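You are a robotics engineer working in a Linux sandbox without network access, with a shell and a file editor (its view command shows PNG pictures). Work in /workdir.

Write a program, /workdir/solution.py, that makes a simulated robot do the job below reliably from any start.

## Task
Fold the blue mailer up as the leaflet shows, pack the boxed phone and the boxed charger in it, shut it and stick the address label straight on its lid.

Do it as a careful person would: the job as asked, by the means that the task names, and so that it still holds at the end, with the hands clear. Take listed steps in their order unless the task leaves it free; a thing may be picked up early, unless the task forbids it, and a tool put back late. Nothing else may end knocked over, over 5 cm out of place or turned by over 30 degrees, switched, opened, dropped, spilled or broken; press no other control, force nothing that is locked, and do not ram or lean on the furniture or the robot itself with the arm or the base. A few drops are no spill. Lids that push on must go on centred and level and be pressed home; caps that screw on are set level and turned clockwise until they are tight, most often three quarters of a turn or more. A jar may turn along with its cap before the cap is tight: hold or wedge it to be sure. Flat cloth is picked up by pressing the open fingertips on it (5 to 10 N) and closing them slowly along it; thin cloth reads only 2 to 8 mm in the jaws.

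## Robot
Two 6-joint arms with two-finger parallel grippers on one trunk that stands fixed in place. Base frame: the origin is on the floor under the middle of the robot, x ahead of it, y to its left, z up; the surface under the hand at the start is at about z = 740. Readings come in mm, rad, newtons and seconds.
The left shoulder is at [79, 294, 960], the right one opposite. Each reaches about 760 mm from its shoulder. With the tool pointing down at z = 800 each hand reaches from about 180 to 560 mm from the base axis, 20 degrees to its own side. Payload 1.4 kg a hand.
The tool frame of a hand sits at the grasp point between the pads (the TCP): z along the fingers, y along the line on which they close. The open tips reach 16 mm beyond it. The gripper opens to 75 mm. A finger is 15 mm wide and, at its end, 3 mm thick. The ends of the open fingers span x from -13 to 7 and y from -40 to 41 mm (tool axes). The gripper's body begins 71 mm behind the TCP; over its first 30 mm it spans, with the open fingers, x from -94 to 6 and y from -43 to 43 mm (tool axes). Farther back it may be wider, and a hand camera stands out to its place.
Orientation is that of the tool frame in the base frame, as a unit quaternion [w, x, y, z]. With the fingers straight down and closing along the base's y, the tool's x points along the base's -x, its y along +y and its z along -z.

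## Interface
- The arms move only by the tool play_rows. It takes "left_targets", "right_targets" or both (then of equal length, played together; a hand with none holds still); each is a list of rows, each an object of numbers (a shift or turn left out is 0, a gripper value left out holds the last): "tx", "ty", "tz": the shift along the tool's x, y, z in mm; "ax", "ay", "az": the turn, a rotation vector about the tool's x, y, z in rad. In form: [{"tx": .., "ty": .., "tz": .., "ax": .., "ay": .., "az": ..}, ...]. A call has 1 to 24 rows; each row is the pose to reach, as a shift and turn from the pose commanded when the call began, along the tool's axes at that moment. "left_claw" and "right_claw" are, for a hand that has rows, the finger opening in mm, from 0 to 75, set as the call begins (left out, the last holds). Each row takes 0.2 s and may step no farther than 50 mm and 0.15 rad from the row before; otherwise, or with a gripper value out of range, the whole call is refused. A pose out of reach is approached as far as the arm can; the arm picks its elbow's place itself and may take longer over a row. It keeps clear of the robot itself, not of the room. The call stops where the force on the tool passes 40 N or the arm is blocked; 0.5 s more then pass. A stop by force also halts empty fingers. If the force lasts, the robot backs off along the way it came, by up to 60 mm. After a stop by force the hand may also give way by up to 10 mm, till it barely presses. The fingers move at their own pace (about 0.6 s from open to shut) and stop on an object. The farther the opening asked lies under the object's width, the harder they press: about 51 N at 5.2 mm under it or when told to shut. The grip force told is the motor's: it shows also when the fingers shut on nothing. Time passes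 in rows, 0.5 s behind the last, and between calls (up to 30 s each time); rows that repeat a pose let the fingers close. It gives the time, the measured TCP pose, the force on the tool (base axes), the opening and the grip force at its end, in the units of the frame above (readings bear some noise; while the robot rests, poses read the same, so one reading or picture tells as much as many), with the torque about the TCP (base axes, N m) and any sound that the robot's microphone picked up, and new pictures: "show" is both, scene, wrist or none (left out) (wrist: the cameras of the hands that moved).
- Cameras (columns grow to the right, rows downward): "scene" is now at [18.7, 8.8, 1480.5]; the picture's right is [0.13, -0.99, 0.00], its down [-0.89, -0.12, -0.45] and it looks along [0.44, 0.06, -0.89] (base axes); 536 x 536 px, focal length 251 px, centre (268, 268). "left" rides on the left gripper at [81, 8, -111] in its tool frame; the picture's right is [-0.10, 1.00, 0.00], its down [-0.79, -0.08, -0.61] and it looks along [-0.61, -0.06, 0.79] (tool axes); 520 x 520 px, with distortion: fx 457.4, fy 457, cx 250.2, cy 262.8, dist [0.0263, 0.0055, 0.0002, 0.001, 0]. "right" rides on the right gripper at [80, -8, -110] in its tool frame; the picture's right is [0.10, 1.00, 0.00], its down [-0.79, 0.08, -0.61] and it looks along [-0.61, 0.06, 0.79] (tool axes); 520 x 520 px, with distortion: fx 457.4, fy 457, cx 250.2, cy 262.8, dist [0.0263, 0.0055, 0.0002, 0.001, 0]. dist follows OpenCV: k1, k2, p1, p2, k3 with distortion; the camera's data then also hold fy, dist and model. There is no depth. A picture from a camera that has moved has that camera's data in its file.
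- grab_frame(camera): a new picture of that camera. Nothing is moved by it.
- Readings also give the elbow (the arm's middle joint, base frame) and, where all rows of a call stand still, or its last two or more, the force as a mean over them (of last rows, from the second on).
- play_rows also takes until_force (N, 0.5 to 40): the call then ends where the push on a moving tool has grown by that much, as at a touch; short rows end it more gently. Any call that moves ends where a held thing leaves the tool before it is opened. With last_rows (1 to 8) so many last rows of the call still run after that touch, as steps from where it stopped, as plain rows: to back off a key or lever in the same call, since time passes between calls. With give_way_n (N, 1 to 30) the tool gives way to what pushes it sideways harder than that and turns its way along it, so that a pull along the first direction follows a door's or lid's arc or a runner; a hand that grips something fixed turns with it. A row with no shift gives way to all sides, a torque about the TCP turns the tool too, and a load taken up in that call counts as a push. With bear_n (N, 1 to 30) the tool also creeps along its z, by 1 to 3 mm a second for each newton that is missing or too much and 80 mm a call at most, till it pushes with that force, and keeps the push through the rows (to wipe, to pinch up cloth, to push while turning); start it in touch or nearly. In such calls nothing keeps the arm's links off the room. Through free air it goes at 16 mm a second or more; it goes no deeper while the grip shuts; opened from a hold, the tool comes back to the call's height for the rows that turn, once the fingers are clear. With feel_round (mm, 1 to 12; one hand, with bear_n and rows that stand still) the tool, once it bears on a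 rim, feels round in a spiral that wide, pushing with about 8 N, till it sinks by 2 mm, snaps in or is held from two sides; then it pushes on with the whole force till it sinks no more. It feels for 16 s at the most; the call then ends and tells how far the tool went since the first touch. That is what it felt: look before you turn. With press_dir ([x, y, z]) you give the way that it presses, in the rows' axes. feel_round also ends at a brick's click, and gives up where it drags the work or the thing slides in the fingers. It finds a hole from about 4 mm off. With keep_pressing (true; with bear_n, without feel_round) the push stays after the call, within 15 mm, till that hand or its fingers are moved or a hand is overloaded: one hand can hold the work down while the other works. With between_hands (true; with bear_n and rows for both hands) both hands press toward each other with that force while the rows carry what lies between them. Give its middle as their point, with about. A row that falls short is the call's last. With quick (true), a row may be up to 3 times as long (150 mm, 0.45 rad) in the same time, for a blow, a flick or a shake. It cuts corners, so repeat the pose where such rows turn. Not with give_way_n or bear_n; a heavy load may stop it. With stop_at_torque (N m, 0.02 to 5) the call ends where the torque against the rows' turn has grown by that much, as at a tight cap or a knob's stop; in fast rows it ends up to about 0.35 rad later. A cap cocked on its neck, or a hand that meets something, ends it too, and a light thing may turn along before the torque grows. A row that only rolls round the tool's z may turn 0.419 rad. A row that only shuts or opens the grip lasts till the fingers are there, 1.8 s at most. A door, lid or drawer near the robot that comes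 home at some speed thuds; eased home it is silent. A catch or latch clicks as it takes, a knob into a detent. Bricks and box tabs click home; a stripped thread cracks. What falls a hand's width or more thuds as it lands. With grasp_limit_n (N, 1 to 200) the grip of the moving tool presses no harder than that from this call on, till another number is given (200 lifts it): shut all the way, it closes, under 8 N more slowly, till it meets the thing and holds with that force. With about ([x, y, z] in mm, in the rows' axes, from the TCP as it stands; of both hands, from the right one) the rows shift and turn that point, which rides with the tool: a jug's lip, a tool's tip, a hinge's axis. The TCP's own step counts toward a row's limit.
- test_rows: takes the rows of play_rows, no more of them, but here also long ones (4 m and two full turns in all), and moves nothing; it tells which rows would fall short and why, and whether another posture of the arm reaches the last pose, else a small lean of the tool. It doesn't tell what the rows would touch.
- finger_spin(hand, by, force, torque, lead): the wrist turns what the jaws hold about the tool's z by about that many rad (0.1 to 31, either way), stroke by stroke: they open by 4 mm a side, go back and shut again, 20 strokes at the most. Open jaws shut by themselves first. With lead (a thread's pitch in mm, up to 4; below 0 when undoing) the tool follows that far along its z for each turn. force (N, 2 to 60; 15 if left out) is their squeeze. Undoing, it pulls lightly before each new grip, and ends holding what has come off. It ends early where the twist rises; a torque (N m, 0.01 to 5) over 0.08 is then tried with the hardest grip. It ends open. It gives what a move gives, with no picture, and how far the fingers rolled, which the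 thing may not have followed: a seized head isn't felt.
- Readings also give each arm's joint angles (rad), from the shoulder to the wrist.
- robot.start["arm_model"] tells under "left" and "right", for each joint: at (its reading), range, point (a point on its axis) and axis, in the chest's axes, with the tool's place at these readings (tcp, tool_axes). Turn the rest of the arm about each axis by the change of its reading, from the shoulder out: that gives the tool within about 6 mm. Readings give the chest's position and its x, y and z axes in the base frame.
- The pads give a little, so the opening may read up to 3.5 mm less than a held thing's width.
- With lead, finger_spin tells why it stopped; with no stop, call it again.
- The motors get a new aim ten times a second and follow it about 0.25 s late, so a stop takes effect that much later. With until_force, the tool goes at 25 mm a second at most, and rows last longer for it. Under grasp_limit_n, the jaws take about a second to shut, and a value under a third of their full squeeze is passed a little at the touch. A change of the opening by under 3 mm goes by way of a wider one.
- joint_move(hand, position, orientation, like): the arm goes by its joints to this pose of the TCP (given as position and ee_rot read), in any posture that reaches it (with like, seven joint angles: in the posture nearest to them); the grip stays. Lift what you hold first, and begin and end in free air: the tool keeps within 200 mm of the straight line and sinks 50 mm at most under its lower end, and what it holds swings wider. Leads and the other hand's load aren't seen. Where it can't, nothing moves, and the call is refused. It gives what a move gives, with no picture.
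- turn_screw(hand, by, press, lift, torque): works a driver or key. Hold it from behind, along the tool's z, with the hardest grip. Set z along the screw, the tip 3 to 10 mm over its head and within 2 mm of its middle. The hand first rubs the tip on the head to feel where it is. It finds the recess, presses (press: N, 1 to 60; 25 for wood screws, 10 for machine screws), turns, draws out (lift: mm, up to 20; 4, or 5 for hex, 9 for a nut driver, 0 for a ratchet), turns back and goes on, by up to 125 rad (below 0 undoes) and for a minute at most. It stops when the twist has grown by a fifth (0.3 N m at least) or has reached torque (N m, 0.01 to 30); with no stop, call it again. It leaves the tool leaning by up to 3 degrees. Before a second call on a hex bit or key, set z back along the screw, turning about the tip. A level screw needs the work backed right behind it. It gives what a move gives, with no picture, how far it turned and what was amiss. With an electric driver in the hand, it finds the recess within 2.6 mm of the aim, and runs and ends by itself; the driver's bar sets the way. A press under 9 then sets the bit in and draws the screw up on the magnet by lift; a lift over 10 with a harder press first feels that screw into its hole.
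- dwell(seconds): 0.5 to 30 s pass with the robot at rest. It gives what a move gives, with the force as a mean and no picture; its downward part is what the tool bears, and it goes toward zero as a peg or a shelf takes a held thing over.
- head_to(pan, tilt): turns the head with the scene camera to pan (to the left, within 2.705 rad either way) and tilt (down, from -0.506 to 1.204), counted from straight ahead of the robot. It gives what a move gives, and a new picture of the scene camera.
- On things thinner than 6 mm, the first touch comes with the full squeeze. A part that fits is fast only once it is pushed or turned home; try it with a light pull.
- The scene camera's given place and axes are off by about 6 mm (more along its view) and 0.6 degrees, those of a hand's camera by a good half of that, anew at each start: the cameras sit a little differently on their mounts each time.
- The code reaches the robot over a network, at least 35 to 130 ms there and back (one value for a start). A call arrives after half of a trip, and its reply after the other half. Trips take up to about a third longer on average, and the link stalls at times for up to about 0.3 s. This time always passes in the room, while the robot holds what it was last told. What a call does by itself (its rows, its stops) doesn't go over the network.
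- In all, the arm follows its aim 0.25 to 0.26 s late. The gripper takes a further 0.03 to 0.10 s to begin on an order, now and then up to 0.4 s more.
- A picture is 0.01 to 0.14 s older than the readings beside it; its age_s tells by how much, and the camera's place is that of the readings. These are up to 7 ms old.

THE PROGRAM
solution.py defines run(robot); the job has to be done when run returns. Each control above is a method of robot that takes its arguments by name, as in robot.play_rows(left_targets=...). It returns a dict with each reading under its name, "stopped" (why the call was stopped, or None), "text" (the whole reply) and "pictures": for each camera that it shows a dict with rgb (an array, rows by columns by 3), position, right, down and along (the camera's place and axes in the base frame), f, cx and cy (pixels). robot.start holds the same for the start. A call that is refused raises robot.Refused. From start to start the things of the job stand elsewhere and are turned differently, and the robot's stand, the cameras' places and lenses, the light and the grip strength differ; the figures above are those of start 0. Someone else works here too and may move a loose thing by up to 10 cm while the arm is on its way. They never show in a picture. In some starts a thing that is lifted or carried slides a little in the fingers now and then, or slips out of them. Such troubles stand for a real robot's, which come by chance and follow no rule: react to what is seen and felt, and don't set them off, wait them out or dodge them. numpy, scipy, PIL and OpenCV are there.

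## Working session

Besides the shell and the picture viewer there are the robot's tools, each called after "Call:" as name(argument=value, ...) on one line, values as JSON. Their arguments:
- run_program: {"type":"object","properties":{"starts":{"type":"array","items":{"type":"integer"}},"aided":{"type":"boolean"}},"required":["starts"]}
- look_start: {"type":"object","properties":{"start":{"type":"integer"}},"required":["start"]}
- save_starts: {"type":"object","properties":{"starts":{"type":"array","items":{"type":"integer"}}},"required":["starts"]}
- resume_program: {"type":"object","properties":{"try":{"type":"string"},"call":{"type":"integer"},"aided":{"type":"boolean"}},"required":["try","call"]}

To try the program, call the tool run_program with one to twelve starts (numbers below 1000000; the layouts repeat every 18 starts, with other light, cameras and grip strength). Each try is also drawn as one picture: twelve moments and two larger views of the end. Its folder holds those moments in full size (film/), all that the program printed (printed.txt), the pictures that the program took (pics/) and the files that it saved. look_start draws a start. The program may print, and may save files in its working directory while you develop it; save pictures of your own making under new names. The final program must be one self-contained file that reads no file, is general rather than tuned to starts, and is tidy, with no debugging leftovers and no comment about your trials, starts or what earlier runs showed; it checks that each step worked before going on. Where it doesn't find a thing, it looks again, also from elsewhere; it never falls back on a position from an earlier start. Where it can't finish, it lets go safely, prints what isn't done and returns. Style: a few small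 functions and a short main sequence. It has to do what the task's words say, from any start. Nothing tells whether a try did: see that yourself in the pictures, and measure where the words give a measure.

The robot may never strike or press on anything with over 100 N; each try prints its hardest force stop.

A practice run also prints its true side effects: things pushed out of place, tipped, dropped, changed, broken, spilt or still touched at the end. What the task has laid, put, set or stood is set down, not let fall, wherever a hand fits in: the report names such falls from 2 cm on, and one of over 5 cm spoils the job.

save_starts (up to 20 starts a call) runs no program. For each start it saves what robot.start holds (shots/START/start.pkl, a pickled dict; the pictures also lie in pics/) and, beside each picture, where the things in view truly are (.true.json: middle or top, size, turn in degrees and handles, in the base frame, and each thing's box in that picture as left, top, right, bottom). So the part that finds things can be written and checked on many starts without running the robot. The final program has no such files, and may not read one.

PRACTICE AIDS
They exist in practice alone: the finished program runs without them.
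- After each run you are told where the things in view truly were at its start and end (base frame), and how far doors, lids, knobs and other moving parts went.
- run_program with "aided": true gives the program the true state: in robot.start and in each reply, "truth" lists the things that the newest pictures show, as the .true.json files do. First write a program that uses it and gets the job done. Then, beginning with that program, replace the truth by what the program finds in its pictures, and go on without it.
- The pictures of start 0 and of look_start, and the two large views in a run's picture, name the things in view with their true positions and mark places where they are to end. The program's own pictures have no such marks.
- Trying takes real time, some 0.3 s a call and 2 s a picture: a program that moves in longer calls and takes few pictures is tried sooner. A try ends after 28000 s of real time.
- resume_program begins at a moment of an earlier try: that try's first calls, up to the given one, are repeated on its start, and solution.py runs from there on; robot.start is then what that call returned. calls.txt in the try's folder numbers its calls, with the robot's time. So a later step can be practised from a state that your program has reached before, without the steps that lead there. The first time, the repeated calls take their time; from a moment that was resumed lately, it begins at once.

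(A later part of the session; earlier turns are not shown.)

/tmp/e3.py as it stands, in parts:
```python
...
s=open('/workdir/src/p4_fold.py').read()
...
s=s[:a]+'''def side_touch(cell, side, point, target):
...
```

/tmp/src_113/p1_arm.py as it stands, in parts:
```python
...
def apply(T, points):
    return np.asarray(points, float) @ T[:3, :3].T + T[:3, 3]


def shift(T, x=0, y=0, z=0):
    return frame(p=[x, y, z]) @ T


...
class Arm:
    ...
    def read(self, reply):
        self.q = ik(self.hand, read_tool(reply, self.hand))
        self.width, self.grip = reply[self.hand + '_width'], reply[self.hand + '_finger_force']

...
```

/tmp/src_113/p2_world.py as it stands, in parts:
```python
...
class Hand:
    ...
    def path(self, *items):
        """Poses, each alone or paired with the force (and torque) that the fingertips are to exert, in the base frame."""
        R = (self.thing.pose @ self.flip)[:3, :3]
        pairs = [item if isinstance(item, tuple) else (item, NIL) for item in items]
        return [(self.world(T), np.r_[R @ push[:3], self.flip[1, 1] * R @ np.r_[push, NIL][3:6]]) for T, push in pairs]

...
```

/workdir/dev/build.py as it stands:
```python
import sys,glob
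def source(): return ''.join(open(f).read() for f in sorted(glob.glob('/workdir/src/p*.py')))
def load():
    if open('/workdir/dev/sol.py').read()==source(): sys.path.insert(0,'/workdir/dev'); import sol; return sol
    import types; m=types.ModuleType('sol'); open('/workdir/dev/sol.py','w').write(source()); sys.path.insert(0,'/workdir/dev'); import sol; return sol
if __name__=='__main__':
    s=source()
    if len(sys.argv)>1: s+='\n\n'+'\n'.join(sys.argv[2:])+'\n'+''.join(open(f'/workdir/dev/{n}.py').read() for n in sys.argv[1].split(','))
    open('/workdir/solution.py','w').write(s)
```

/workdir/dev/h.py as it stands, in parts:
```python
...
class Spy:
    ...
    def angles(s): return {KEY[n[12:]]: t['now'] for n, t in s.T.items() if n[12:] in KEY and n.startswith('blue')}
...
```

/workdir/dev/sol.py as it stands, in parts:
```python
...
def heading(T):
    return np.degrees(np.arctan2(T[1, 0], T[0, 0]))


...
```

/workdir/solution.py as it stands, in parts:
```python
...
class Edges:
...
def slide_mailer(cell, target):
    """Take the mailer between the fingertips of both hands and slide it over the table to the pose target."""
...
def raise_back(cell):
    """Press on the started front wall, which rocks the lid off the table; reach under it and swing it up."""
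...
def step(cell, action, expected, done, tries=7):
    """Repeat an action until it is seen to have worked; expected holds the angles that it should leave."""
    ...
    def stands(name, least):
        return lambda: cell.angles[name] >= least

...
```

```bash
cd /workdir; sed -n 1,75p src/p2_world.py; python3 - <<'E'
import sys,glob,pickle,re; sys.path.insert(0,'/workdir/dev')
import numpy as np
import build; S=build.load()
rows=[]
for f in sorted(glob.glob('/workdir/runs/*/states.pkl')):
    if int(f.split('/')[3][:3])<78: continue
    try:
        with open(f,'rb') as g:
            sts=[]
            while g.peek(1): sts.append(pickle.load(g))
        for st in sts:
            if st['k']==1:
                c=pickle.loads(st['cell']); P=c['mailer']['pose']; nxt=[s['n'] for s in sts if s['k']==2]
                rows.append((round(P[0,3]-c['leaflet'],1),round(S.heading(P),1),round(c['leaflet']),c['place'][:2,3].round(),round(c['front']),f.split('/')[3],nxt and nxt[0]-st['n']))
    except Exception as e: pass
for r in sorted(rows,key=lambda r:-r[0])[:30]: print(r)
print(len(rows))
E
```

```text
# ---------------------------------------------------------------- the things

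def blank():
    """Each panel's parent, a point of its crease, the way it runs from there, and its outline on the flat blank.

    The mailer's frame lies under the middle of its base, with x toward the lid; the card is 3 mm thick.
    """
    whole = {'base': (None, 0, 1, [(-51.6, 93.2), (51.6, 93.2)]),
             'front': ('base', -51.6, -1, [(-104.2, 3.5), (-107, 8.3), (-114.6, 10.7), (-114.6, 90), (-51.6, 90)]),
             'back': ('base', 51.6, 1, [(51.6, 90), (114.2, 90)]),
             'lid': ('back', 114.2, 1, [(114.2, 82.5), (215, 82.5)]),
             'tuck': ('lid', 215, 1, [(215, 77.3), (251, 77.3), (261, 74.3), (268, 67.3), (271, 57)])}
    panels = {name: (parent, x * X, way * X, np.array(half + [(a, -b) for a, b in half[::-1]]))
              for name, (parent, x, way, half) in whole.items()}
    for s in (1, -1):
        for name, parent, outline in (
                ('front ear', 'front', [(-112.8, 90), (-111.5, 112), (-98, 137), (-58, 137), (-54.5, 132), (-55, 90)]),
                ('back ear', 'back', [(55, 90), (54.5, 132), (58, 137), (98, 137), (111.5, 112), (112.8, 90)]),
                ('wing', 'lid', [(116, 82.5), (120.3, 97), (127.3, 110.5), (139.5, 124), (158, 136), (188.3, 136), (207.2, 82.5)]),
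                ('outer', 'base', [(-53, 93.2), (-53, 156.3), (53, 156.3), (53, 93.2)]),
                ('top', ('outer', s), [(-48.4, 156.3), (-48.2, 163), (48.2, 163), (48.4, 156.3)]),
                ('inner', ('top', s), [(-48.2, 163), (-46, 223.3), (46, 223.3), (48.2, 163)])):
            panels[name, s] = (parent, outline[0][1] * s * Y, s * Y, (np.array(outline) * [1, s])[::s])
    return panels


PANELS = blank()
BOUNDS = np.array([[[*outline.min(0), 0], [*outline.max(0), 3]] for *_, outline in PANELS.values()])
ENDS = {'back': 1, 'front': -1}
SIDE_PARTS = 'outer', 'top', 'inner'
SEATED = {'outer': 89.6, 'top': 88, 'inner': 91, 'front ear': 89.4, 'back ear': 89.4}     # the angles of a finished side
GOODS = {'phone': (128, 56, 19), 'charger': (78, 46, 20)}
LABEL, FEEDER_TOP, LID_TOP = (80, 60, 0), 75, 63.5
LABEL_SPOT = -21        # how far left of the lid's middle the leaflet shows the label


def folded(angles):
    """The frame that takes each panel from the flat blank to where it is at these angles."""
    frames = {}
    for name, (parent, point, way, _) in PANELS.items():
        R, pivot = turn(way[1] * X - way[0] * Y, angles.get(name, 0)), point + 1.5 * Z
        frames[name] = frames.get(parent, np.eye(4)) @ frame(R, pivot - R @ pivot)
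    return frames


class Thing:
    """Something on the table; its pose, once it is found, lies under its middle, with x along its length."""

    def __init__(self, name, size=None, pose=None):
        self.name, self.size, self.pose = name, size, pose
        self.sure = self.placed = False     # whether it has been seen since it was last handled, and seen in its final place


class Cell(Rig):
    """The arms, and what is known of everything around them."""

    def __init__(self, robot):
        super().__init__(robot)
        self.mailer, self.label = Thing('mailer'), Thing('label', LABEL)
        self.goods = [Thing(name, size) for name, size in GOODS.items()]
        self.angles = dict.fromkeys(list(PANELS)[1:], 0.)
        self.scene_error, self.held, self.seated, self.leeway = np.zeros(6), None, set(), 0
        self.corner = self.leaflet = self.front = self.feeder = self.place = None

    def surroundings(self):
        """The robot's own plate and pole, the walls of the room, and the leaflet."""
        return [PLATE, block(np.eye(4), [-50, -50, 873], [50, 50, 1500], 50),
                *(block(on_table(*self.corner, yaw), [0, -2000, 0], [500, 2000, 2000], 38) for yaw in (45, -45)),
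                block(on_table(self.leaflet, self.corner[1]) @ frame(turn(Y, 22)), [0, -250, 0], [200, 250, 260], 15)]

    def eased(self, hand, T):
        """The tool frame T, leant a little about the fingertips if that keeps the arm off its limits and its surroundings."""
        def strain(T):
(np.float64(-267.3), np.float64(3.2), 633, array([349., -28.]), 198, '114_start243', [])
(np.float64(-267.3), np.float64(3.2), 633, array([349., -28.]), 198, '117_start243', [])
(np.float64(-274.1), np.float64(2.9), 631, array([352., -23.]), 191, '101_start153', [])
(np.float64(-277.8), np.float64(3.1), 666, array([377.,  39.]), 201, '099_start101', 28)
(np.float64(-278.0), np.float64(18.9), 599, array([317.,  38.]), 199, '100_start141', [])
(np.float64(-278.6), np.float64(1.0), 629, array([350.,  60.]), 189, '098_start78', 30)
(np.float64(-278.8), np.float64(2.9), 665, array([377.,  38.]), 195, '090_start11', 35)
(np.float64(-278.9), np.float64(0.1), 633, array([354., -18.]), 193, '095_start45', 24)
(np.float64(-279.3), np.float64(1.2), 635, array([356.,  58.]), 190, '096_start60', 30)
(np.float64(-279.7), np.float64(18.9), 597, array([315.,  39.]), 192, '101_start159', 50)
(np.float64(-280.0), np.float64(1.9), 635, array([356., -18.]), 195, '098_start81', 25)
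(np.float64(-280.8), np.float64(18.2), 598, array([316.,  38.]), 193, '102_start177', 50)
(np.float64(-280.9), np.float64(0.8), 635, array([356.,  61.]), 190, '095_start42', 25)
(np.float64(-281.3), np.float64(1.2), 629, array([350.,  52.]), 194, '101_start150', 28)
(np.float64(-281.6), np.float64(16.5), 601, array([319.,  38.]), 201, '100_start123', 80)
(np.float64(-282.0), np.float64(-1.1), 627, array([345.,  51.]), 187, '089_start6', 53)
(np.float64(-284.6), np.float64(1.2), 632, array([358., -17.]), 192, '092_start27', 25)
(np.float64(-284.8), np.float64(1.3), 630, array([351.,  51.]), 195, '102_start168', 27)
(np.float64(-285.5), np.float64(0.3), 653, array([364.,  -3.]), 198, '099_start93', 28)
(np.float64(-285.5), np.float64(1.6), 665, array([377.,  39.]), 200, '102_start174', 28)
(np.float64(-287.2), np.float64(2.4), 669, array([377.,  40.]), 204, '095_start47', 25)
(np.float64(-287.3), np.float64(17.0), 597, array([315.,  40.]), 187, '099_start105', 104)
(np.float64(-287.3), np.float64(-0.1), 632, array([353., -17.]), 192, '100_start117', 27)
(np.float64(-287.9), np.float64(0.7), 668, array([377.,  38.]), 203, '100_start120', 28)
(np.float64(-288.0), np.float64(-0.1), 634, array([355., -24.]), 194, '102_start171', 27)
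(np.float64(-288.1), np.float64(-0.1), 665, array([380.,  38.]), 195, '082_start0', 25)
(np.float64(-288.4), np.float64(0.2), 654, array([372.,  -5.]), 199, '089_start3', 25)
(np.float64(-288.4), np.float64(-0.2), 666, array([377.,  38.]), 201, '100_start119', 28)
(np.float64(-288.6), np.float64(-1.4), 654, array([370.,  19.]), 199, '080_start3', 24)
(np.float64(-288.8), np.float64(2.6), 666, array([377.,  40.]), 196, '098_start83', 30)
122
```

```bash
cd /workdir; cmp solution.py keep/plain_113.py && echo same; for r in 101_start153 100_start141 099_start101 101_start159 102_start177; do echo "## $r"; sed -n '/=== 1 /,/=== 2 /p' runs/$r/log.txt | grep -E "===|TROUBLE|raise_back" | cut -c1-150 | head -11; tail -1 runs/$r/log.txt | cut -c1-160; done
```

```text
same
## 101_start153
=== 1 raise the back wall (call 240, clock 439, real 296, cpu 19) M[358 -27 3.0] F=22
246 step/raise_back:1185         r [-65.1  -0.6  35.3] e[-2.4 -0.6 -1.7] w75 g0 r2 | M[358 -27 2.9] F=22
247 step/raise_back:1186         r [-67.2  -2.5  12.2] e[-4.6 -2.5  0.1] w75 g0 r13 | M[360 -28 3.0] t1 F=11
251 step/raise_back:1188         l [230.7 105.7   5.4] e[-2.8  0.7 -6.1] w0 g44 r6 | M[360 -28 3.0] t1 F=11
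252 step/raise_back:1189         l [229.5  53.3  18.4] e[-0.3 -0.7 -0.5] w0 g45 r9 | M[360 -28 3.0] t1 F=11
253 step/raise_back:1190         r [-65.3  -3.3   8.9] e[-3.  -3.3  2. ] w75 g0 r26 | M[362 -28 3.0] F=18
254 step/raise_back:1191         l [ 49.8  44.2 167.5] e[-14.8  -0.8  -3.7] w0 g45 r6 | M[362 -28 3.0] F=18
255 step/raise_back:1192         l [206.   46.3  89. ] e[-1.7  1.2  0.1] w0 g44 r3 | M[362 -28 3.0] F=18
256 raise_back/lift:583          r [-65.6  -1.7  34.9] e[-0.4  1.5  0.9] w75 g0 r3 | M[362 -28 3.1] F=18
262 raise_back/press:574         r [  -0.1 -204.7    8.9] e[-0.1  0.3 -0.1] w66 g0 r8 | M[362 -28 3.0] F=18
263 raise_back/press:575         r [  -3.8 -208.4    5.1] e[-3.8 -3.4  2.1] w66 g0 r27 | M[362 -28 3.0] F=18
=== stop raise the back wall FAILED Trouble('it does not work') M[363 -28 3.0] F=10 [{'name': 'address label', 'centre': [405.0, 331.0, 815.0], 'size': [60.0, 8
## 100_start141
=== 1 raise the back wall (call 197, clock 354, real 261, cpu 16) M[317 37 19.0] F=24
   TROUBLE an arm could not reach
296 step/raise_back:1168         r [-56.7  -0.1  32.5] e[0. 0. 0.] w75 g0 r8 | M[315 38 1.0] F=23
   TROUBLE it found no way there; nothing moved
   TROUBLE an arm could not reach
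310 step/raise_back:1168         r [-56.    0.4  31.5] e[0. 0. 0.] w75 g0 r4 | M[314 39 1.0] F=23
   TROUBLE it found no way there; nothing moved
   TROUBLE an arm could not reach
324 step/raise_back:1168         r [-54.3  -3.4  30.9] e[0. 0. 0.] w75 g0 r4 | M[314 39 1.0] F=23
   TROUBLE an arm could not reach
337 step/raise_back:1168         r [-55.   -3.   31.1] e[0. 0. 0.] w75 g0 r4 | M[314 39 1.0] F=23
=== stop raise the back wall FAILED Trouble('it does not work') M[314 39 1.0] F=23 [{'name': 'address label', 'centre': [312.0, -144.0, 744.0], 'size': [60.0, 8
## 099_start101
=== 1 raise the back wall (call 172, clock 309, real 241, cpu 14) M[386 41 3.0] F=18
178 step/raise_back:1152         r [-64.   -0.4  35.3] e[-1.4 -0.4 -1.7] w75 g0 r3 | M[386 41 2.9] F=18
179 step/raise_back:1153         r [-62.7  -1.6  13.5] e[-0.1 -1.6  1.4] w75 g0 r11 | M[385 41 3.2] t11 F=11
183 step/raise_back:1155         l [235.6 104.5  12. ] e[ 2.1 -0.5  0.5] w0 g43 r13 | M[385 41 3.2] t11 F=11
184 step/raise_back:1156         l [231.3  59.   17.3] e[ 1.4  5.  -1.6] w0 g43 r12 | M[386 40 2.5] t11 F=11
185 step/raise_back:1157         r [-62.1  -4.9   5.3] e[ 0.2 -4.9 -1.6] w75 g0 r22 | M[387 39 2.4] F=9 B=12 Lid=8
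186 step/raise_back:1158         l [ 58.6  45.2 168.2] e[-5.9  0.2 -2.9] w0 g43 r8 | M[389 38 1.0] F=9 B=86 Lid=8
187 step/raise_back:1159         l [207.6  46.9  89.6] e[-0.1  1.7  0.7] w0 g43 r3 | M[389 38 1.0] F=9 B=39
188 raise_back/lift:550          r [-59.6  -5.7  30.4] e[1.8 0.  0.4] w75 g0 r3 | M[388 38 1.0] F=11 B=38
194 raise_back/press:541         r [  -1.7 -205.8    7.9] e[-1.7 -0.8 -1.1] w66 g0 r3 | M[388 37 1.0] F=11 B=38
195 raise_back/press:542         r [  -5.2 -207.6    1.8] e[-5.2 -2.6 -1.2] w66 g0 r23 | M[388 37 1.0] F=11 B=38
=== stop fold the left wall FAILED Trouble('it does not work') M[357 75 1.0] lfe=88 F=77 rbe=88 lo=51 lt=36 rw=8 li=73 lbe=89 rfe=69 B=81 lw=7 [{'name': 'addres
## 101_start159
=== 1 raise the back wall (call 146, clock 274, real 184, cpu 12) M[316 39 19.0] F=24
174 step/raise_back:1185         r [-56.2  -2.6  32.4] e[ 6.4 -2.6 -4.6] w75 g0 r6 | M[321 37 -3.1] F=23
175 step/raise_back:1186         r [-53.1  -1.5  11.4] e[ 9.5 -1.5 -0.6] w75 g0 r13 | M[322 37 -3.9] t14 F=14
179 step/raise_back:1188         l [232.2 104.1  10. ] e[-1.3 -0.9 -1.6] w0 g44 r2 | M[322 37 -3.9] t14 F=14
180 step/raise_back:1189         l [230.7  57.8  15.8] e[ 0.8  3.8 -3.1] w0 g44 r13 | M[322 37 -4.0] t14 F=14
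181 step/raise_back:1190         r [-55.6  -2.4   2.7] e[ 6.7 -2.4 -4.3] w75 g0 r20 | M[324 36 -4.3] Lid=9 B=14 F=6
182 step/raise_back:1191         l [ 55.9  46.7 167.6] e[-8.6  1.7 -3.5] w0 g44 r8 | M[325 33 -6.2] Lid=8 B=88 F=6
183 step/raise_back:1192         l [206.2  45.7  87.3] e[-1.5  0.5 -1.6] w0 g44 r7 | M[325 33 -6.2] B=38 F=6
184 raise_back/lift:583          r [-52.5  -4.9  26.6] e[ 2.7 -0.8 -0.6] w75 g0 r4 | M[324 33 -5.6] B=38 F=13
190 raise_back/press:574         r [   1.1 -204.    10.2] e[1.1 1.  1.2] w66 g0 r5 | M[324 33 -6.0] B=38 F=13
191 raise_back/press:575         r [  -3.2 -208.7    1.8] e[-3.2 -3.7 -1.2] w66 g0 r19 | M[324 33 -6.0] B=38 F=13
=== stop END M[360 65 -1.0] lw=89 lbe=90 rfe=89 Lid=91 B=91 ri=94 rt=85 ro=90 Tk=88 lo=90 F=85 rbe=90 li=86 lt=94 rw=89 lfe=89 [{'name': 'address label', 'centr
## 102_start177
=== 1 raise the back wall (call 147, clock 272, real 317, cpu 13) M[316 39 18.0] F=24
175 step/raise_back:1187         r [-46.8  -1.9  32.5] e[15.8 -1.9 -4.6] w75 g0 r3 | M[312 37 0.0] F=24
176 step/raise_back:1188         r [-47.2  -2.5   9.9] e[15.4 -2.5 -2.2] w75 g0 r10 | M[310 36 0.4] t15 F=14
180 step/raise_back:1190         l [234.2 107.    9.9] e[ 0.7  2.  -1.6] w0 g43 r8 | M[310 36 0.1] t15 F=14
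181 step/raise_back:1191         l [231.5  58.   15.5] e[ 1.7  4.  -3.4] w0 g43 r7 | M[310 35 -0.4] t15 F=14
182 step/raise_back:1192         r [-48.7  -4.4   1.4] e[13.6 -4.4 -5.5] w75 g0 r20 | M[312 34 -0.8] F=7 B=12 Lid=8
183 step/raise_back:1193         l [ 55.4  45.9 167.9] e[-9.1  0.9 -3.2] w0 g43 r4 | M[314 32 -2.8] F=7 B=88 Lid=8
184 step/raise_back:1194         l [205.5  46.4  86.8] e[-2.2  1.2 -2.1] w0 g43 r6 | M[314 32 -2.8] F=7 B=38
185 raise_back/lift:583          r [-45.3  -7.1  27.7] e[ 2.2 -0.8  1.1] w75 g0 r5 | M[313 31 -2.8] F=12 B=37
191 raise_back/press:574         r [  -0.4 -206.2    9.5] e[-0.4 -1.2  0.5] w66 g0 r5 | M[313 31 -3.0] F=12 B=37
192 raise_back/press:575         r [  -6.8 -209.9    1.4] e[-6.8 -4.9 -1.6] w66 g0 r19 | M[313 31 -3.0] F=12 B=37
=== stop END M[360 66 1.6] rfe=89 rt=80 ri=99 ro=90 F=83 rbe=90 lbe=90 lo=90 lt=88 B=91 li=92 rw=89 Lid=91 lw=89 Tk=88 lfe=89 [{'name': 'address label', 'centre
```

```bash
cd /workdir; grep -n -A3 "^def shift\|^def apply" src/p1_arm.py; cat > /tmp/e.py <<'E'
import sys; sys.path.insert(0,'/workdir/dev'); from sub import sub
sub(6,'''def line_up(cell):
''','''def at_leaflet(cell):
    """Whether the flat lid reaches the leaflet's foot, which would hold it down."""
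    return cell.angles['back'] < 25 and apply(cell.mailer.pose, [[271, 57, 0], [271, -57, 0]])[:, 0].max() > cell.leaflet - 3


def line_up(cell):
''')
sub(6,'''        if (np.abs(off) < [np.clip(cell.place[0, 3] - 310, 8, 14), 22, 6.5]).all():
            return
''','''        near = (np.abs(off) < [np.clip(cell.place[0, 3] - 310, 8, 14), 22, 6.5]).all()
        if near and not at_leaflet(cell):
            return
''')
sub(6,'''        slide_mailer(cell, cell.place)
''','''        slide_mailer(cell, shift(cell.place, -7 * near))        # the joints' friction eats up most of a short slide
''')
sub(6,'''    yield 'start the front wall', partial(pry_front, cell), {'front': 20}, stands('front', 16)
    yield 'raise the back wall', partial(raise_back, cell), {'back': 39, 'front': 10}, stands('back', 25)
''','''    def start_back():
        if cell.angles['front'] < 14:       # too flat to rock the blank on
            step(cell, *start_front)
            line_up(cell)
        raise_back(cell)

    start_front = partial(pry_front, cell), {'front': 20}, stands('front', 16)
    yield 'start the front wall', *start_front
    yield 'raise the back wall', start_back, {'back': 39, 'front': 10}, stands('back', 25)
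''')
E
python3 /tmp/e.py; python3 dev/build.py h "RESUME=('114_start243',191)" "experiment=lambda cell: (raise_back(cell), look(cell, {'back':39,'front':10}), step(cell, *list(job(cell))[1][1:], tries=2))"; python3 -c "import ast;ast.parse(open('solution.py').read())"
```

```text
48:def apply(T, points):
49-    return np.asarray(points, float) @ T[:3, :3].T + T[:3, 3]
50-
51-
52:def shift(T, x=0, y=0, z=0):
53-    return frame(p=[x, y, z]) @ T
54-
55-
```

Call:
resume_program(try="114_start243", call=191, aided=true)

```text
start 243: the program ran to its end; ended at 530 s after 107 calls; force stops 0; side effects: pc mailer right inner is still touched; picture: runs/118_start243/film.png
truly, at the start (base frame, mm): blue mailer middle [317.0, 37.0, 741.0], turned -120.0 degrees; boxed phone middle [257.0, -281.0, 749.0], turned -20.0 degrees; blue mailer inside top [320.0, 35.0, 743.0], turned -120.0 degrees; boxed charger middle [465.0, -353.0, 750.0], turned 142.0 degrees; address label middle [405.0, 331.0, 815.0], turned -70.0 degrees; blue mailer front wall middle [245.0, 79.0, 741.0], turned to 0.0 degrees (shut 90.0, open 0.0); blue mailer right back ear middle [330.0, -101.0, 741.0], turned to 0.0 degrees (shut 90.0, open 0.0); blue mailer left front ear middle [303.0, 176.0, 741.0], turned to -0.0 degrees (shut 90.0, open 0.0); blue mailer right wall top middle [236.0, -101.0, 741.0], turned to -0.0 degrees (shut 90.0, open 0.0); blue mailer right inner wall middle [219.0, -130.0, 741.0], turned to -0.0 degrees (shut 90.0, open 0.0); blue mailer right outer wall middle [254.0, -71.0, 741.0], turned to -0.0 degrees (shut 90.0, open 0.0); blue mailer right front ear middle [189.0, -19.0, 741.0], turned to -0.0 degrees (shut 90.0, open 0.0); blue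 mailer right lid wing middle [406.0, -136.0, 741.0], turned to 0.0 degrees (shut 90.0, open 0.0); blue mailer left outer wall middle [379.0, 145.0, 741.0], turned to -0.0 degrees (shut 90.0, open 0.0); blue mailer back wall middle [388.0, -5.0, 741.0], turned to -0.0 degrees (shut 90.0, open 0.0); blue mailer left wall top middle [397.0, 175.0, 741.0], turned to -0.0 degrees (shut 90.0, open 0.0)
truly, at the end (base frame, mm): blue mailer middle [348.0, -28.0, 742.0], turned -93.0 degrees; boxed phone middle [262.0, -359.0, 749.0], turned -19.0 degrees; blue mailer inside top [352.0, -28.0, 743.0], turned -93.0 degrees; boxed charger middle [438.0, -322.0, 750.0], turned 142.0 degrees; address label middle [405.0, 331.0, 815.0], turned -70.0 degrees; blue mailer right inner wall middle [338.0, -221.0, 741.0], turned to 0.6 degrees (shut 90.0, open 0.0); blue mailer right wall top middle [340.0, -187.0, 741.0], turned to -0.6 degrees (shut 90.0, open 0.0); blue mailer right outer wall middle [342.0, -152.0, 742.0], turned to -0.0 degrees (shut 90.0, open 0.0); blue mailer right back ear middle [418.0, -144.0, 760.0], turned to 0.3 degrees (shut 90.0, open 0.0); blue mailer right front ear middle [262.0, -136.0, 748.0], turned to 0.3 degrees (shut 90.0, open 0.0); blue mailer right lid wing middle [484.0, -140.0, 810.0], turned to 0.1 degrees (shut 90.0, open 0.0); blue mailer back wall middle [425.0, -31.0, 761.0], turned to 37.2 degrees (shut 90.0, open 0.0); blue mailer front wall middle [266.0, -23.0, 748.0], turned to 11.3 degrees (shut 90.0, open 0.0); blue mailer left lid wing middle [494.0, 70.0, 810.0], turned to 0.1 degrees (shut 90.0, open 0.0); blue mailer left inner wall middle [358.0, 166.0, 742.0], turned to 0.0 degrees (shut 90.0, open 0.0); blue mailer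 left wall top middle [357.0, 132.0, 742.0], turned to -0.1 degrees (shut 90.0, open 0.0)
truly, parts that move: blue mailer front wall turns from 90 (shut) to 0 (open) degrees: 0 at the start, 0 to 50.5 on the way, 11.3 at the end; blue mailer right back ear turns from 90 (shut) to 0 (open) degrees: 0 at the start, 0 to 0.3 on the way, 0.3 at the end; blue mailer left front ear turns from 90 (shut) to 0 (open) degrees: -0 at the start, -0 to 0.2 on the way, 0.2 at the end; blue mailer right wall top turns from 90 (shut) to 0 (open) degrees: -0 at the start, -0.6 to 0.1 on the way, -0.6 at the end; blue mailer right inner wall turns from 90 (shut) to 0 (open) degrees: -0 at the start, -0 to 0.6 on the way, 0.6 at the end; blue mailer right outer wall turns from 90 (shut) to 0 (open) degrees: -0 at the start, -0.1 to 0.9 on the way, -0 at the end; blue mailer right front ear turns from 90 (shut) to 0 (open) degrees: -0 at the start, -0 to 0.3 on the way, 0.3 at the end; blue mailer right lid wing turns from 90 (shut) to 0 (open) degrees: 0 at the start, 0 to 0.1 on the way, 0.1 at the end
prepare 298 M[348 -28 -3.0] F=11 B=37
```

```bash
cd /workdir; cp keep/plain_113.py solution.py; d=$(ls -d runs/*_start243* | tail -1); echo $d; grep -v "stand_by\|travel/travel" $d/log.txt | cut -c1-150 | head -110
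```

```text
runs/118_start243
=== exp 192
   SWING 193 right [ 4.6 -1.8  0.4] [ 1.2 -0.2  1.4] None
197   TRACK ['s', 'r'] err [3.1 0.6 0.2]  (0.2s)
199 run/raise_back:1193          r [-62.3   0.7  37.4] e[0.3 0.7 0.3] w75 g0 r6 | M[363 -23 2.8] F=20
200 run/raise_back:1194          r [-64.2  -0.9  13.9] e[-1.5 -0.9  1.8] w75 g0 r15 | M[363 -23 3.1] t3 F=2 B=-2
   SWING 201 left [-0.2 -0.2  0.1] [ 0.8  0.3 15.6] None
205 run/raise_back:1196          l [235.  102.9  10.5] e[ 1.5 -2.1 -1.1] w0 g41 r9 | M[363 -23 3.1] t3 F=2 B=-2
206 run/raise_back:1197          l [230.2  54.8  17.6] e[ 0.4  0.8 -1.3] w0 g40 r3 | M[363 -23 3.1] t3 F=2 B=-2
207 run/raise_back:1198          r [-62.3  -2.4   7.1] e[ 0.  -2.4  0.2] w74 g0 r25 | M[363 -23 3.1] F=8
208 run/raise_back:1199          l [ 49.1  44.6 168.2] e[-15.4  -0.4  -3. ] w0 g40 r1 | M[363 -23 3.1] F=8
209 run/raise_back:1200          l [205.2  45.1  87.1] e[-2.5 -0.1 -1.8] w0 g40 r8 | M[363 -23 3.1] F=8
210 raise_back/lift:587          r [-62.6  -1.1  33.4] e[-0.4  1.3  1.2] w75 g0 r5 | M[363 -23 3.1] F=10
214   TRACK ['s', 'r'] err [3.3 1.2 0.1] F:9/10 B:0/-0 (0.5s)
216 raise_back/press:578         r [  -1.  -205.9    8.6] e[-1.  -0.9 -0.4] w66 g0 r7 | M[363 -23 3.0] F=10
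217 raise_back/press:579         r [  -2.1 -207.9    5.1] e[-2.1 -2.9  2.1] w66 g0 r27 | M[363 -23 3.0] F=10
221   TRACK ['s', 'l'] err [3.2 -0.5 0.4] F:9/10 B:-2/0 (0.5s)
222 release/lift:587             r [  -3.7 -206.1   35.5] e[0.8 0.2 0.7] w66 g0 r5 | M[363 -23 3.1] F=10
226   TRACK ['s', 'l', 'r'] err [2.6 0.5 0.4]  (0.2s)
227 park/travel:519              l [-99.6 327.7 286.1] e[-1.5 -1.1  0.3] w75 g0 r1 | M[363 -23 3.1] F=10
228 park/travel:519              r [-133.5 -269.6  287. ] e[0.1 0.3 1.2] w75 g0 r4 | M[363 -23 3.1] F=10
   SWING 229 left [-0.4 -3.  -5.1] [2.6 0.4 2.3] None
   SWING 230 right [-0.7 -1.7 -2.4] [ 3.   1.7 -0.7] None
      find scene phone [ 266.2 -363.7  740. ] 71 score 0.75
      find scene charger [ 442.7 -325.7  740. ] 53 score 0.81
   SWING 232 left [1.7 2.6 3.5] [ 1.6  1.1 -0.8] None
   SWING 233 right [1.5 1.3 0.2] [ 2.3 -2.1  2. ] None
236   TRACK ['s', 'l'] err [2.0 0.0 0.1]  (0.2s)
239   TRACK ['s', 'r'] err [2.2 -1.6 0.5]  (0.1s)
241 slide_mailer/together:1110   l [ -2.2 239.7   3.6] e[-2.2 -0.3 -2.4] w0 g44 r6 | M[363 -23 3.0] F=10
241 slide_mailer/together:1110   r [  -1.2 -239.7    5.2] e[-1.2  0.3 -0.8] w0 g40 r5 | M[363 -23 3.0] F=10
242 slide_mailer/together:1110   l [ -2.  232.7   2. ] e[-2.   6.7  2. ] w0 g44 r6 | M[363 -21 3.0] F=10
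242 slide_mailer/together:1110   r [  -0.5 -227.1    0.5] e[-0.5 -1.1  0.5] w0 g40 r6 | M[363 -21 3.0] F=10
243 slide_mailer/together:1110   l [ -6.3 232.4   2. ] e[-1.4  5.8  2. ] w0 g44 r5 | M[352 -22 1.0] F=10
243 slide_mailer/together:1110   r [ -22.2 -226.3    1. ] e[ 9.5 -1.7  1. ] w0 g41 r6 | M[352 -22 1.0] F=10
244 line_up/slide_mailer:1124    l [ -6.6 231.7   1.9] e[-1.6  5.1  1.9] w0 g44 r6 | M[341 -23 -2.0] F=10
244 line_up/slide_mailer:1124    r [ -43.4 -225.5    3.2] e[-11.8  -0.9   3.2] w0 g40 r4 | M[341 -23 -2.0] F=10
245 line_up/slide_mailer:1124    l [ -6.5 231.2   1.9] e[-1.5  4.5  1.9] w0 g44 r7 | M[343 -23 -1.0] F=10
245 line_up/slide_mailer:1124    r [ -37.9 -225.7    0.8] e[-6.2 -1.1  0.8] w0 g40 r5 | M[343 -23 -1.0] F=10
246 slide_mailer/together:1110   l [  2.  245.4  26.2] e[2.  1.4 1.2] w0 g44 r4 | M[343 -24 -1.0] F=10
246 slide_mailer/together:1110   r [   0.3 -244.6   25. ] e[ 0.3 -0.6  0. ] w0 g40 r3 | M[343 -24 -1.0] F=10
253   TRACK ['s', 'l', 'r'] err [2.4 0.6 0.1]  (0.2s)
254 park/travel:519              r [ -92.6 -277.1  287.5] e[0.3 1.1 1.7] w75 g0 r4 | M[343 -24 -1.1] F=10
257   TRACK ['s', 'l'] err [1.2 0.3 0.4]  (0.1s)
259 pry_front/press:578          l [-80.4  43.7   6. ] e[ 0.3 -1.3 -0.7] w75 g0 r3 | M[343 -24 -1.2] F=10
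260 pry_front/press:579          l [-82.4  43.5   1.4] e[-1.7 -1.5  0.7] w75 g0 r19 | M[343 -24 -1.2] F=10
261 step/pry_front:1161          l [-87.2  43.8   0.9] e[-5.5 -1.2 -0.1] w60 g9 r19 | M[341 -24 -0.8] F=11
262 step/pry_front:1162          l [-84.8  42.4  10.5] e[ 1.6 -1.3  0.2] w59 g7 r17 | M[341 -24 -0.8] F=27
263 step/pry_front:1165          l [-78.4  41.9  23.6] e[ 1.6 -0.3  3.2] w50 g19 r16 | M[342 -24 -1.0] F=50
264 step/pry_front:1166          l [-79.   42.3  24.2] e[-0.2  0.1  3.6] w56 g0 r1 | M[346 -25 -0.8] F=22
265 step/pry_front:1167          l [-90.4  41.7  83.7] e[-1.5 -0.4 -1.3] w70 g0 r1 | M[345 -24 -1.0] F=21
270   TRACK ['s', 'l', 'r'] err [1.5 0.6 0.3] F:22/21 (0.4s)
274   TRACK ['s', 'r'] err [3.1 0.6 0.2]  (0.1s)
276 start_back/raise_back:1193   r [-63.9  -0.5  35.7] e[-1.2 -0.5 -1.4] w75 g0 r7 | M[345 -24 -1.0] F=20
277 start_back/raise_back:1194   r [-64.1  -2.1  13.9] e[-1.4 -2.1  1.8] w75 g0 r14 | M[344 -24 -0.6] t12 F=12
281 start_back/raise_back:1196   l [232.5 103.6   9.2] e[-1.  -1.4 -2.3] w0 g41 r10 | M[344 -24 -0.6] t12 F=12
282 start_back/raise_back:1197   l [230.8  58.4  14.1] e[ 0.9  4.4 -4.8] w0 g40 r11 | M[345 -25 -1.4] t12 F=12
283 start_back/raise_back:1198   r [-60.9  -3.    7.3] e[ 1.4 -3.   0.4] w74 g0 r24 | M[346 -25 -1.8] F=8 B=10 Lid=7
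284 start_back/raise_back:1199   l [ 55.6  46.4 164.9] e[-8.9  1.4 -6.2] w0 g40 r4 | M[348 -27 -3.1] F=8 B=88 Lid=8
285 start_back/raise_back:1200   l [206.2  46.3  87.7] e[-1.5  1.1 -1.2] w0 g41 r3 | M[348 -27 -3.0] F=8 B=38
286 raise_back/lift:587          r [-58.7  -3.8  32.6] e[ 0.5 -0.2  0.5] w75 g0 r4 | M[348 -27 -3.0] F=11 B=38
290   TRACK ['s', 'r'] err [3.4 0.7 0.0] F:10/11 B:39/38 (0.9s)
292 raise_back/press:578         r [  -2.1 -205.1    8. ] e[-2.1 -0.1 -1. ] w66 g0 r7 | M[348 -27 -3.0] F=11 B=38
293 raise_back/press:579         r [  -2.5 -208.9    4.7] e[-2.5 -3.9  1.7] w66 g0 r27 | M[348 -27 -3.0] F=11 B=38
298   TRACK ['s', 'l'] err [3.0 -0.8 0.4] rt:2/-1 ro:-4/-0 lo:-3/1 F:9/11 B:37/37 (0.5s)
=== stop prepare M[348 -28 -3.0] F=11 B=37 [{'name': 'address label', 'centre': [405.0, 331.0, 815.0], 'size': [60.0, 80.0, 0.0], 'yaw': -70.0, 'tilt'
```

```bash
cd /workdir; python3 dev/build.py; cp solution.py keep/plain_119.py; cp -r src /tmp/src_119; diff keep/plain_113.py solution.py; python3 -c "import solution"
```

```text
1803a1804,1808
> def at_leaflet(cell):
>     """Whether the flat lid reaches the leaflet's foot, which would hold it down."""
>     return cell.angles['back'] < 25 and apply(cell.mailer.pose, [[271, 57, 0], [271, -57, 0]])[:, 0].max() > cell.leaflet - 3
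> 
> 
1809c1814,1815
<         if (np.abs(off) < [np.clip(cell.place[0, 3] - 310, 8, 14), 22, 6.5]).all():
---
>         near = (np.abs(off) < [np.clip(cell.place[0, 3] - 310, 8, 14), 22, 6.5]).all()
>         if near and not at_leaflet(cell):
1813c1819
<         slide_mailer(cell, cell.place)
---
>         slide_mailer(cell, shift(cell.place, -7 * near))        # the joints' friction eats up most of a short slide
1889,1890c1895,1903
<     yield 'start the front wall', partial(pry_front, cell), {'front': 20}, stands('front', 16)
<     yield 'raise the back wall', partial(raise_back, cell), {'back': 39, 'front': 10}, stands('back', 25)
---
>     def start_back():
>         if cell.angles['front'] < 14:       # too flat to rock the blank on
>             step(cell, *start_front)
>             line_up(cell)
>         raise_back(cell)
> 
>     start_front = partial(pry_front, cell), {'front': 20}, stands('front', 16)
>     yield 'start the front wall', *start_front
>     yield 'raise the back wall', start_back, {'back': 39, 'front': 10}, stands('back', 25)
```

Call:
run_program(starts=[245,246,247,248,249,250,251,252,253,254,255,261])

```text
start 245: the program ran to its end; ended at 1510 s after 802 calls; force stops 2, the hardest at 40 N; side effects: none; picture: runs/119_start245/film.png
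truly, at the start (base frame, mm): blue mailer middle [371.0, 120.0, 741.0], turned -117.0 degrees; boxed phone middle [282.0, -300.0, 749.0], turned 60.0 degrees; blue mailer inside top [374.0, 118.0, 743.0], turned -117.0 degrees; boxed charger middle [437.0, -247.0, 750.0], turned 45.0 degrees; address label middle [394.0, 444.0, 815.0], turned -105.0 degrees; blue mailer right inner wall middle [282.0, -52.0, 741.0], turned to -0.0 degrees (shut 90.0, open 0.0); blue mailer right wall top middle [297.0, -22.0, 741.0], turned to -0.0 degrees (shut 90.0, open 0.0); blue mailer right outer wall middle [313.0, 9.0, 741.0], turned to -0.0 degrees (shut 90.0, open 0.0); blue mailer right back ear middle [391.0, -18.0, 741.0], turned to 0.0 degrees (shut 90.0, open 0.0); blue mailer right lid wing middle [468.0, -49.0, 741.0], turned to 0.0 degrees (shut 90.0, open 0.0); blue mailer front wall middle [297.0, 158.0, 741.0], turned to 0.0 degrees (shut 90.0, open 0.0); blue mailer right front ear middle [247.0, 57.0, 741.0], turned to -0.0 degrees (shut 90.0, open 0.0); blue mailer left front ear middle [350.0, 257.0, 741.0], turned to -0.0 degrees (shut 90.0, open 0.0); blue mailer back wall middle [445.0, 82.0, 741.0], turned to -0.0 degrees (shut 90.0, open 0.0); blue mailer left outer wall middle [428.0, 231.0, 741.0], turned to -0.0 degrees (shut 90.0, open 0.0); blue mailer lid middle [517.0, 44.0, 741.0], turned to -0.0 degrees (shut 90.0, open 0.0)
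truly, at the end (base frame, mm): blue mailer middle [367.0, 103.0, 741.0], turned -104.0 degrees; address label middle [364.0, 82.0, 804.0], turned -104.0 degrees; blue mailer left wall top middle [389.0, 191.0, 804.0], turned to 90.6 degrees (shut 90.0, open 0.0); blue mailer left front ear middle [358.0, 199.0, 774.0], turned to 89.4 degrees (shut 90.0, open 0.0); blue mailer left lid wing middle [389.0, 183.0, 779.0], turned to 89.0 degrees (shut 90.0, open 0.0); blue mailer left outer wall middle [390.0, 194.0, 773.0], turned to 89.6 degrees (shut 90.0, open 0.0); blue mailer front wall middle [314.0, 117.0, 773.0], turned to 83.7 degrees (shut 90.0, open 0.0); blue mailer lid middle [368.0, 103.0, 802.0], turned to 91.4 degrees (shut 90.0, open 0.0); blue mailer tuck flap middle [320.0, 115.0, 772.0], turned to 88.0 degrees (shut 90.0, open 0.0); label feeder middle [435.0, 432.0, 777.0], turned -105.0 degrees; blue mailer back wall middle [417.0, 91.0, 773.0], turned to 91.2 degrees (shut 90.0, open 0.0); blue mailer right wall top middle [345.0, 16.0, 805.0], turned to 85.8 degrees (shut 90.0, open 0.0); blue mailer right front ear middle [314.0, 24.0, 774.0], turned to 89.4 degrees (shut 90.0, open 0.0); blue mailer right inner wall middle [346.0, 19.0, 774.0], turned to 93.5 degrees (shut 90.0, open 0.0); blue mailer right outer wall middle [345.0, 13.0, 773.0], turned to 89.6 degrees (shut 90.0, open 0.0)
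truly, parts that move: blue mailer right inner wall turns from 90 (shut) to 0 (open) degrees: -0 at the start, -0.6 to 109.1 on the way, 93.5 at the end; blue mailer right wall top turns from 90 (shut) to 0 (open) degrees: -0 at the start, -1.4 to 90.3 on the way, 85.8 at the end; blue mailer right outer wall turns from 90 (shut) to 0 (open) degrees: -0 at the start, -0.7 to 92 on the way, 89.6 at the end; blue mailer right back ear turns from 90 (shut) to 0 (open) degrees: 0 at the start, -26.8 to 171.9 on the way, 89.5 at the end; blue mailer right lid wing turns from 90 (shut) to 0 (open) degrees: 0 at the start, 0 to 172 on the way, 89.4 at the end; blue mailer front wall turns from 90 (shut) to 0 (open) degrees: 0 at the start, 0 to 147.6 on the way, 83.7 at the end; blue mailer right front ear turns from 90 (shut) to 0 (open) degrees: -0 at the start, -22.7 to 172 on the way, 89.4 at the end; blue mailer left front ear turns from 90 (shut) to 0 (open) degrees: -0 at the start, -22.7 to 172 on the way, 89.4 at the end

start 246: the program ran to its end; ended at 1485 s after 796 calls; force stops 1, the hardest at 40 N; side effects: none; picture: runs/119_start246/film.png
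truly, at the start (base frame, mm): blue mailer middle [390.0, 119.0, 741.0], turned -62.0 degrees; boxed phone middle [291.0, -231.0, 749.0], turned 127.0 degrees; blue mailer inside top [393.0, 121.0, 743.0], turned -62.0 degrees; boxed charger middle [499.0, -257.0, 750.0], turned -146.0 degrees; address label middle [327.0, 424.0, 815.0], turned -105.0 degrees; blue mailer left outer wall middle [330.0, 229.0, 741.0], turned to -0.0 degrees (shut 90.0, open 0.0); blue mailer left front ear middle [265.0, 179.0, 741.0], turned to -0.0 degrees (shut 90.0, open 0.0); blue mailer left wall top middle [314.0, 260.0, 741.0], turned to -0.0 degrees (shut 90.0, open 0.0); blue mailer left back ear middle [408.0, 257.0, 741.0], turned to 0.0 degrees (shut 90.0, open 0.0); blue mailer right front ear middle [371.0, -19.0, 741.0], turned to -0.0 degrees (shut 90.0, open 0.0); blue mailer front wall middle [317.0, 80.0, 741.0], turned to 0.0 degrees (shut 90.0, open 0.0); blue mailer left inner wall middle [298.0, 289.0, 741.0], turned to -0.0 degrees (shut 90.0, open 0.0); blue mailer back wall middle [463.0, 158.0, 741.0], turned to -0.0 degrees (shut 90.0, open 0.0); blue mailer left lid wing middle [485.0, 289.0, 741.0], turned to 0.0 degrees (shut 90.0, open 0.0); blue mailer right outer wall middle [449.0, 9.0, 741.0], turned to -0.0 degrees (shut 90.0, open 0.0); blue mailer lid middle [535.0, 197.0, 741.0], turned to -0.0 degrees (shut 90.0, open 0.0)
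truly, at the end (base frame, mm): blue mailer middle [369.0, 23.0, 741.0], turned -113.0 degrees; address label middle [357.0, 11.0, 804.0], turned -114.0 degrees; label feeder middle [368.0, 413.0, 777.0], turned -105.0 degrees; blue mailer right wall top middle [334.0, -60.0, 805.0], turned to 89.7 degrees (shut 90.0, open 0.0); blue mailer left wall top middle [405.0, 106.0, 805.0], turned to 89.5 degrees (shut 90.0, open 0.0); blue mailer left front ear middle [375.0, 119.0, 774.0], turned to 89.4 degrees (shut 90.0, open 0.0); blue mailer right outer wall middle [332.0, -63.0, 773.0], turned to 89.5 degrees (shut 90.0, open 0.0); blue mailer left outer wall middle [406.0, 109.0, 773.0], turned to 89.5 degrees (shut 90.0, open 0.0); blue mailer right lid wing middle [339.0, -54.0, 779.0], turned to 89.1 degrees (shut 90.0, open 0.0); blue mailer left lid wing middle [404.0, 98.0, 779.0], turned to 89.1 degrees (shut 90.0, open 0.0); blue mailer right front ear middle [304.0, -47.0, 774.0], turned to 89.4 degrees (shut 90.0, open 0.0); blue mailer right inner wall middle [335.0, -56.0, 774.0], turned to 89.7 degrees (shut 90.0, open 0.0); blue mailer left inner wall middle [403.0, 102.0, 774.0], turned to 89.8 degrees (shut 90.0, open 0.0); blue mailer front wall middle [319.0, 45.0, 773.0], turned to 83.5 degrees (shut 90.0, open 0.0); blue mailer tuck flap middle [325.0, 42.0, 772.0], turned to 86.8 degrees (shut 90.0, open 0.0); blue mailer lid middle [371.0, 23.0, 802.0], turned to 92.5 degrees (shut 90.0, open 0.0)
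truly, parts that move: blue mailer left outer wall turns from 90 (shut) to 0 (open) degrees: -0 at the start, -0 to 91.6 on the way, 89.5 at the end; blue mailer left front ear turns from 90 (shut) to 0 (open) degrees: -0 at the start, -24.3 to 172 on the way, 89.4 at the end; blue mailer left wall top turns from 90 (shut) to 0 (open) degrees: -0 at the start, -1.6 to 91.4 on the way, 89.5 at the end; blue mailer left back ear turns from 90 (shut) to 0 (open) degrees: 0 at the start, -27.4 to 172 on the way, 89.5 at the end; blue mailer right front ear turns from 90 (shut) to 0 (open) degrees: -0 at the start, -24.3 to 172 on the way, 89.4 at the end; blue mailer front wall turns from 90 (shut) to 0 (open) degrees: 0 at the start, 0 to 148.2 on the way, 83.5 at the end; blue mailer left inner wall turns from 90 (shut) to 0 (open) degrees: -0 at the start, -0.1 to 109.6 on the way, 89.8 at the end; blue mailer back wall turns from 90 (shut) to 0 (open) degrees: -0 at the start, -0.3 to 148.4 on the way, 90.1 at the end

start 247: the program ran to its end; ended at 1457 s after 793 calls; force stops 0; side effects: none; picture: runs/119_start247/film.png
truly, at the start (base frame, mm): blue mailer middle [410.0, 77.0, 741.0], turned -100.0 degrees; boxed phone middle [329.0, -210.0, 749.0], turned 108.0 degrees; blue mailer inside top [414.0, 76.0, 743.0], turned -100.0 degrees; boxed charger middle [478.0, -219.0, 750.0], turned -45.0 degrees; address label middle [366.0, 457.0, 815.0], turned -85.0 degrees; blue mailer left front ear middle [349.0, 202.0, 741.0], turned to -0.0 degrees (shut 90.0, open 0.0); blue mailer right inner wall middle [376.0, -114.0, 741.0], turned to -0.0 degrees (shut 90.0, open 0.0); blue mailer right wall top middle [382.0, -81.0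, 741.0], turned to -0.0 degrees (shut 90.0, open 0.0); blue mailer right front ear middle [310.0, -20.0, 741.0], turned to -0.0 degrees (shut 90.0, open 0.0); blue mailer right outer wall middle [388.0, -46.0, 741.0], turned to -0.0 degrees (shut 90.0, open 0.0); blue mailer left outer wall middle [431.0, 200.0, 741.0], turned to -0.0 degrees (shut 90.0, open 0.0); blue mailer left wall top middle [437.0, 234.0, 741.0], turned to -0.0 degrees (shut 90.0, open 0.0); blue mailer front wall middle [328.0, 91.0, 741.0], turned to 0.0 degrees (shut 90.0, open 0.0); blue mailer left inner wall middle [443.0, 268.0, 741.0], turned to -0.0 degrees (shut 90.0, open 0.0); blue mailer right back ear middle [471.0, -48.0, 741.0], turned to 0.0 degrees (shut 90.0, open 0.0); blue mailer left back ear middle [509.0, 174.0, 741.0], turned to 0.0 degrees (shut 90.0, open 0.0)
truly, at the end (base frame, mm): blue mailer middle [366.0, 38.0, 741.0], turned -109.0 degrees; address label middle [362.0, 19.0, 805.0], turned -110.0 degrees; blue mailer left wall top middle [395.0, 123.0, 805.0], turned to 86.2 degrees (shut 90.0, open 0.0); blue mailer left front ear middle [365.0, 133.0, 774.0], turned to 89.4 degrees (shut 90.0, open 0.0); label feeder middle [409.0, 461.0, 777.0], turned -85.0 degrees; blue mailer left outer wall middle [397.0, 126.0, 773.0], turned to 89.6 degrees (shut 90.0, open 0.0); blue mailer left lid wing middle [394.0, 115.0, 779.0], turned to 89.1 degrees (shut 90.0, open 0.0); blue mailer left inner wall middle [394.0, 119.0, 774.0], turned to 93.1 degrees (shut 90.0, open 0.0); blue mailer right wall top middle [336.0, -48.0, 805.0], turned to 89.6 degrees (shut 90.0, open 0.0); blue mailer front wall middle [314.0, 56.0, 773.0], turned to 83.5 degrees (shut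 90.0, open 0.0); blue mailer tuck flap middle [320.0, 54.0, 772.0], turned to 88.0 degrees (shut 90.0, open 0.0); blue mailer lid middle [366.0, 38.0, 802.0], turned to 91.4 degrees (shut 90.0, open 0.0); blue mailer right outer wall middle [335.0, -51.0, 773.0], turned to 89.6 degrees (shut 90.0, open 0.0); blue mailer right front ear middle [306.0, -37.0, 774.0], turned to 89.4 degrees (shut 90.0, open 0.0); blue mailer right inner wall middle [337.0, -44.0, 774.0], turned to 89.7 degrees (shut 90.0, open 0.0); blue mailer back wall middle [414.0, 21.0, 773.0], turned to 91.2 degrees (shut 90.0, open 0.0)
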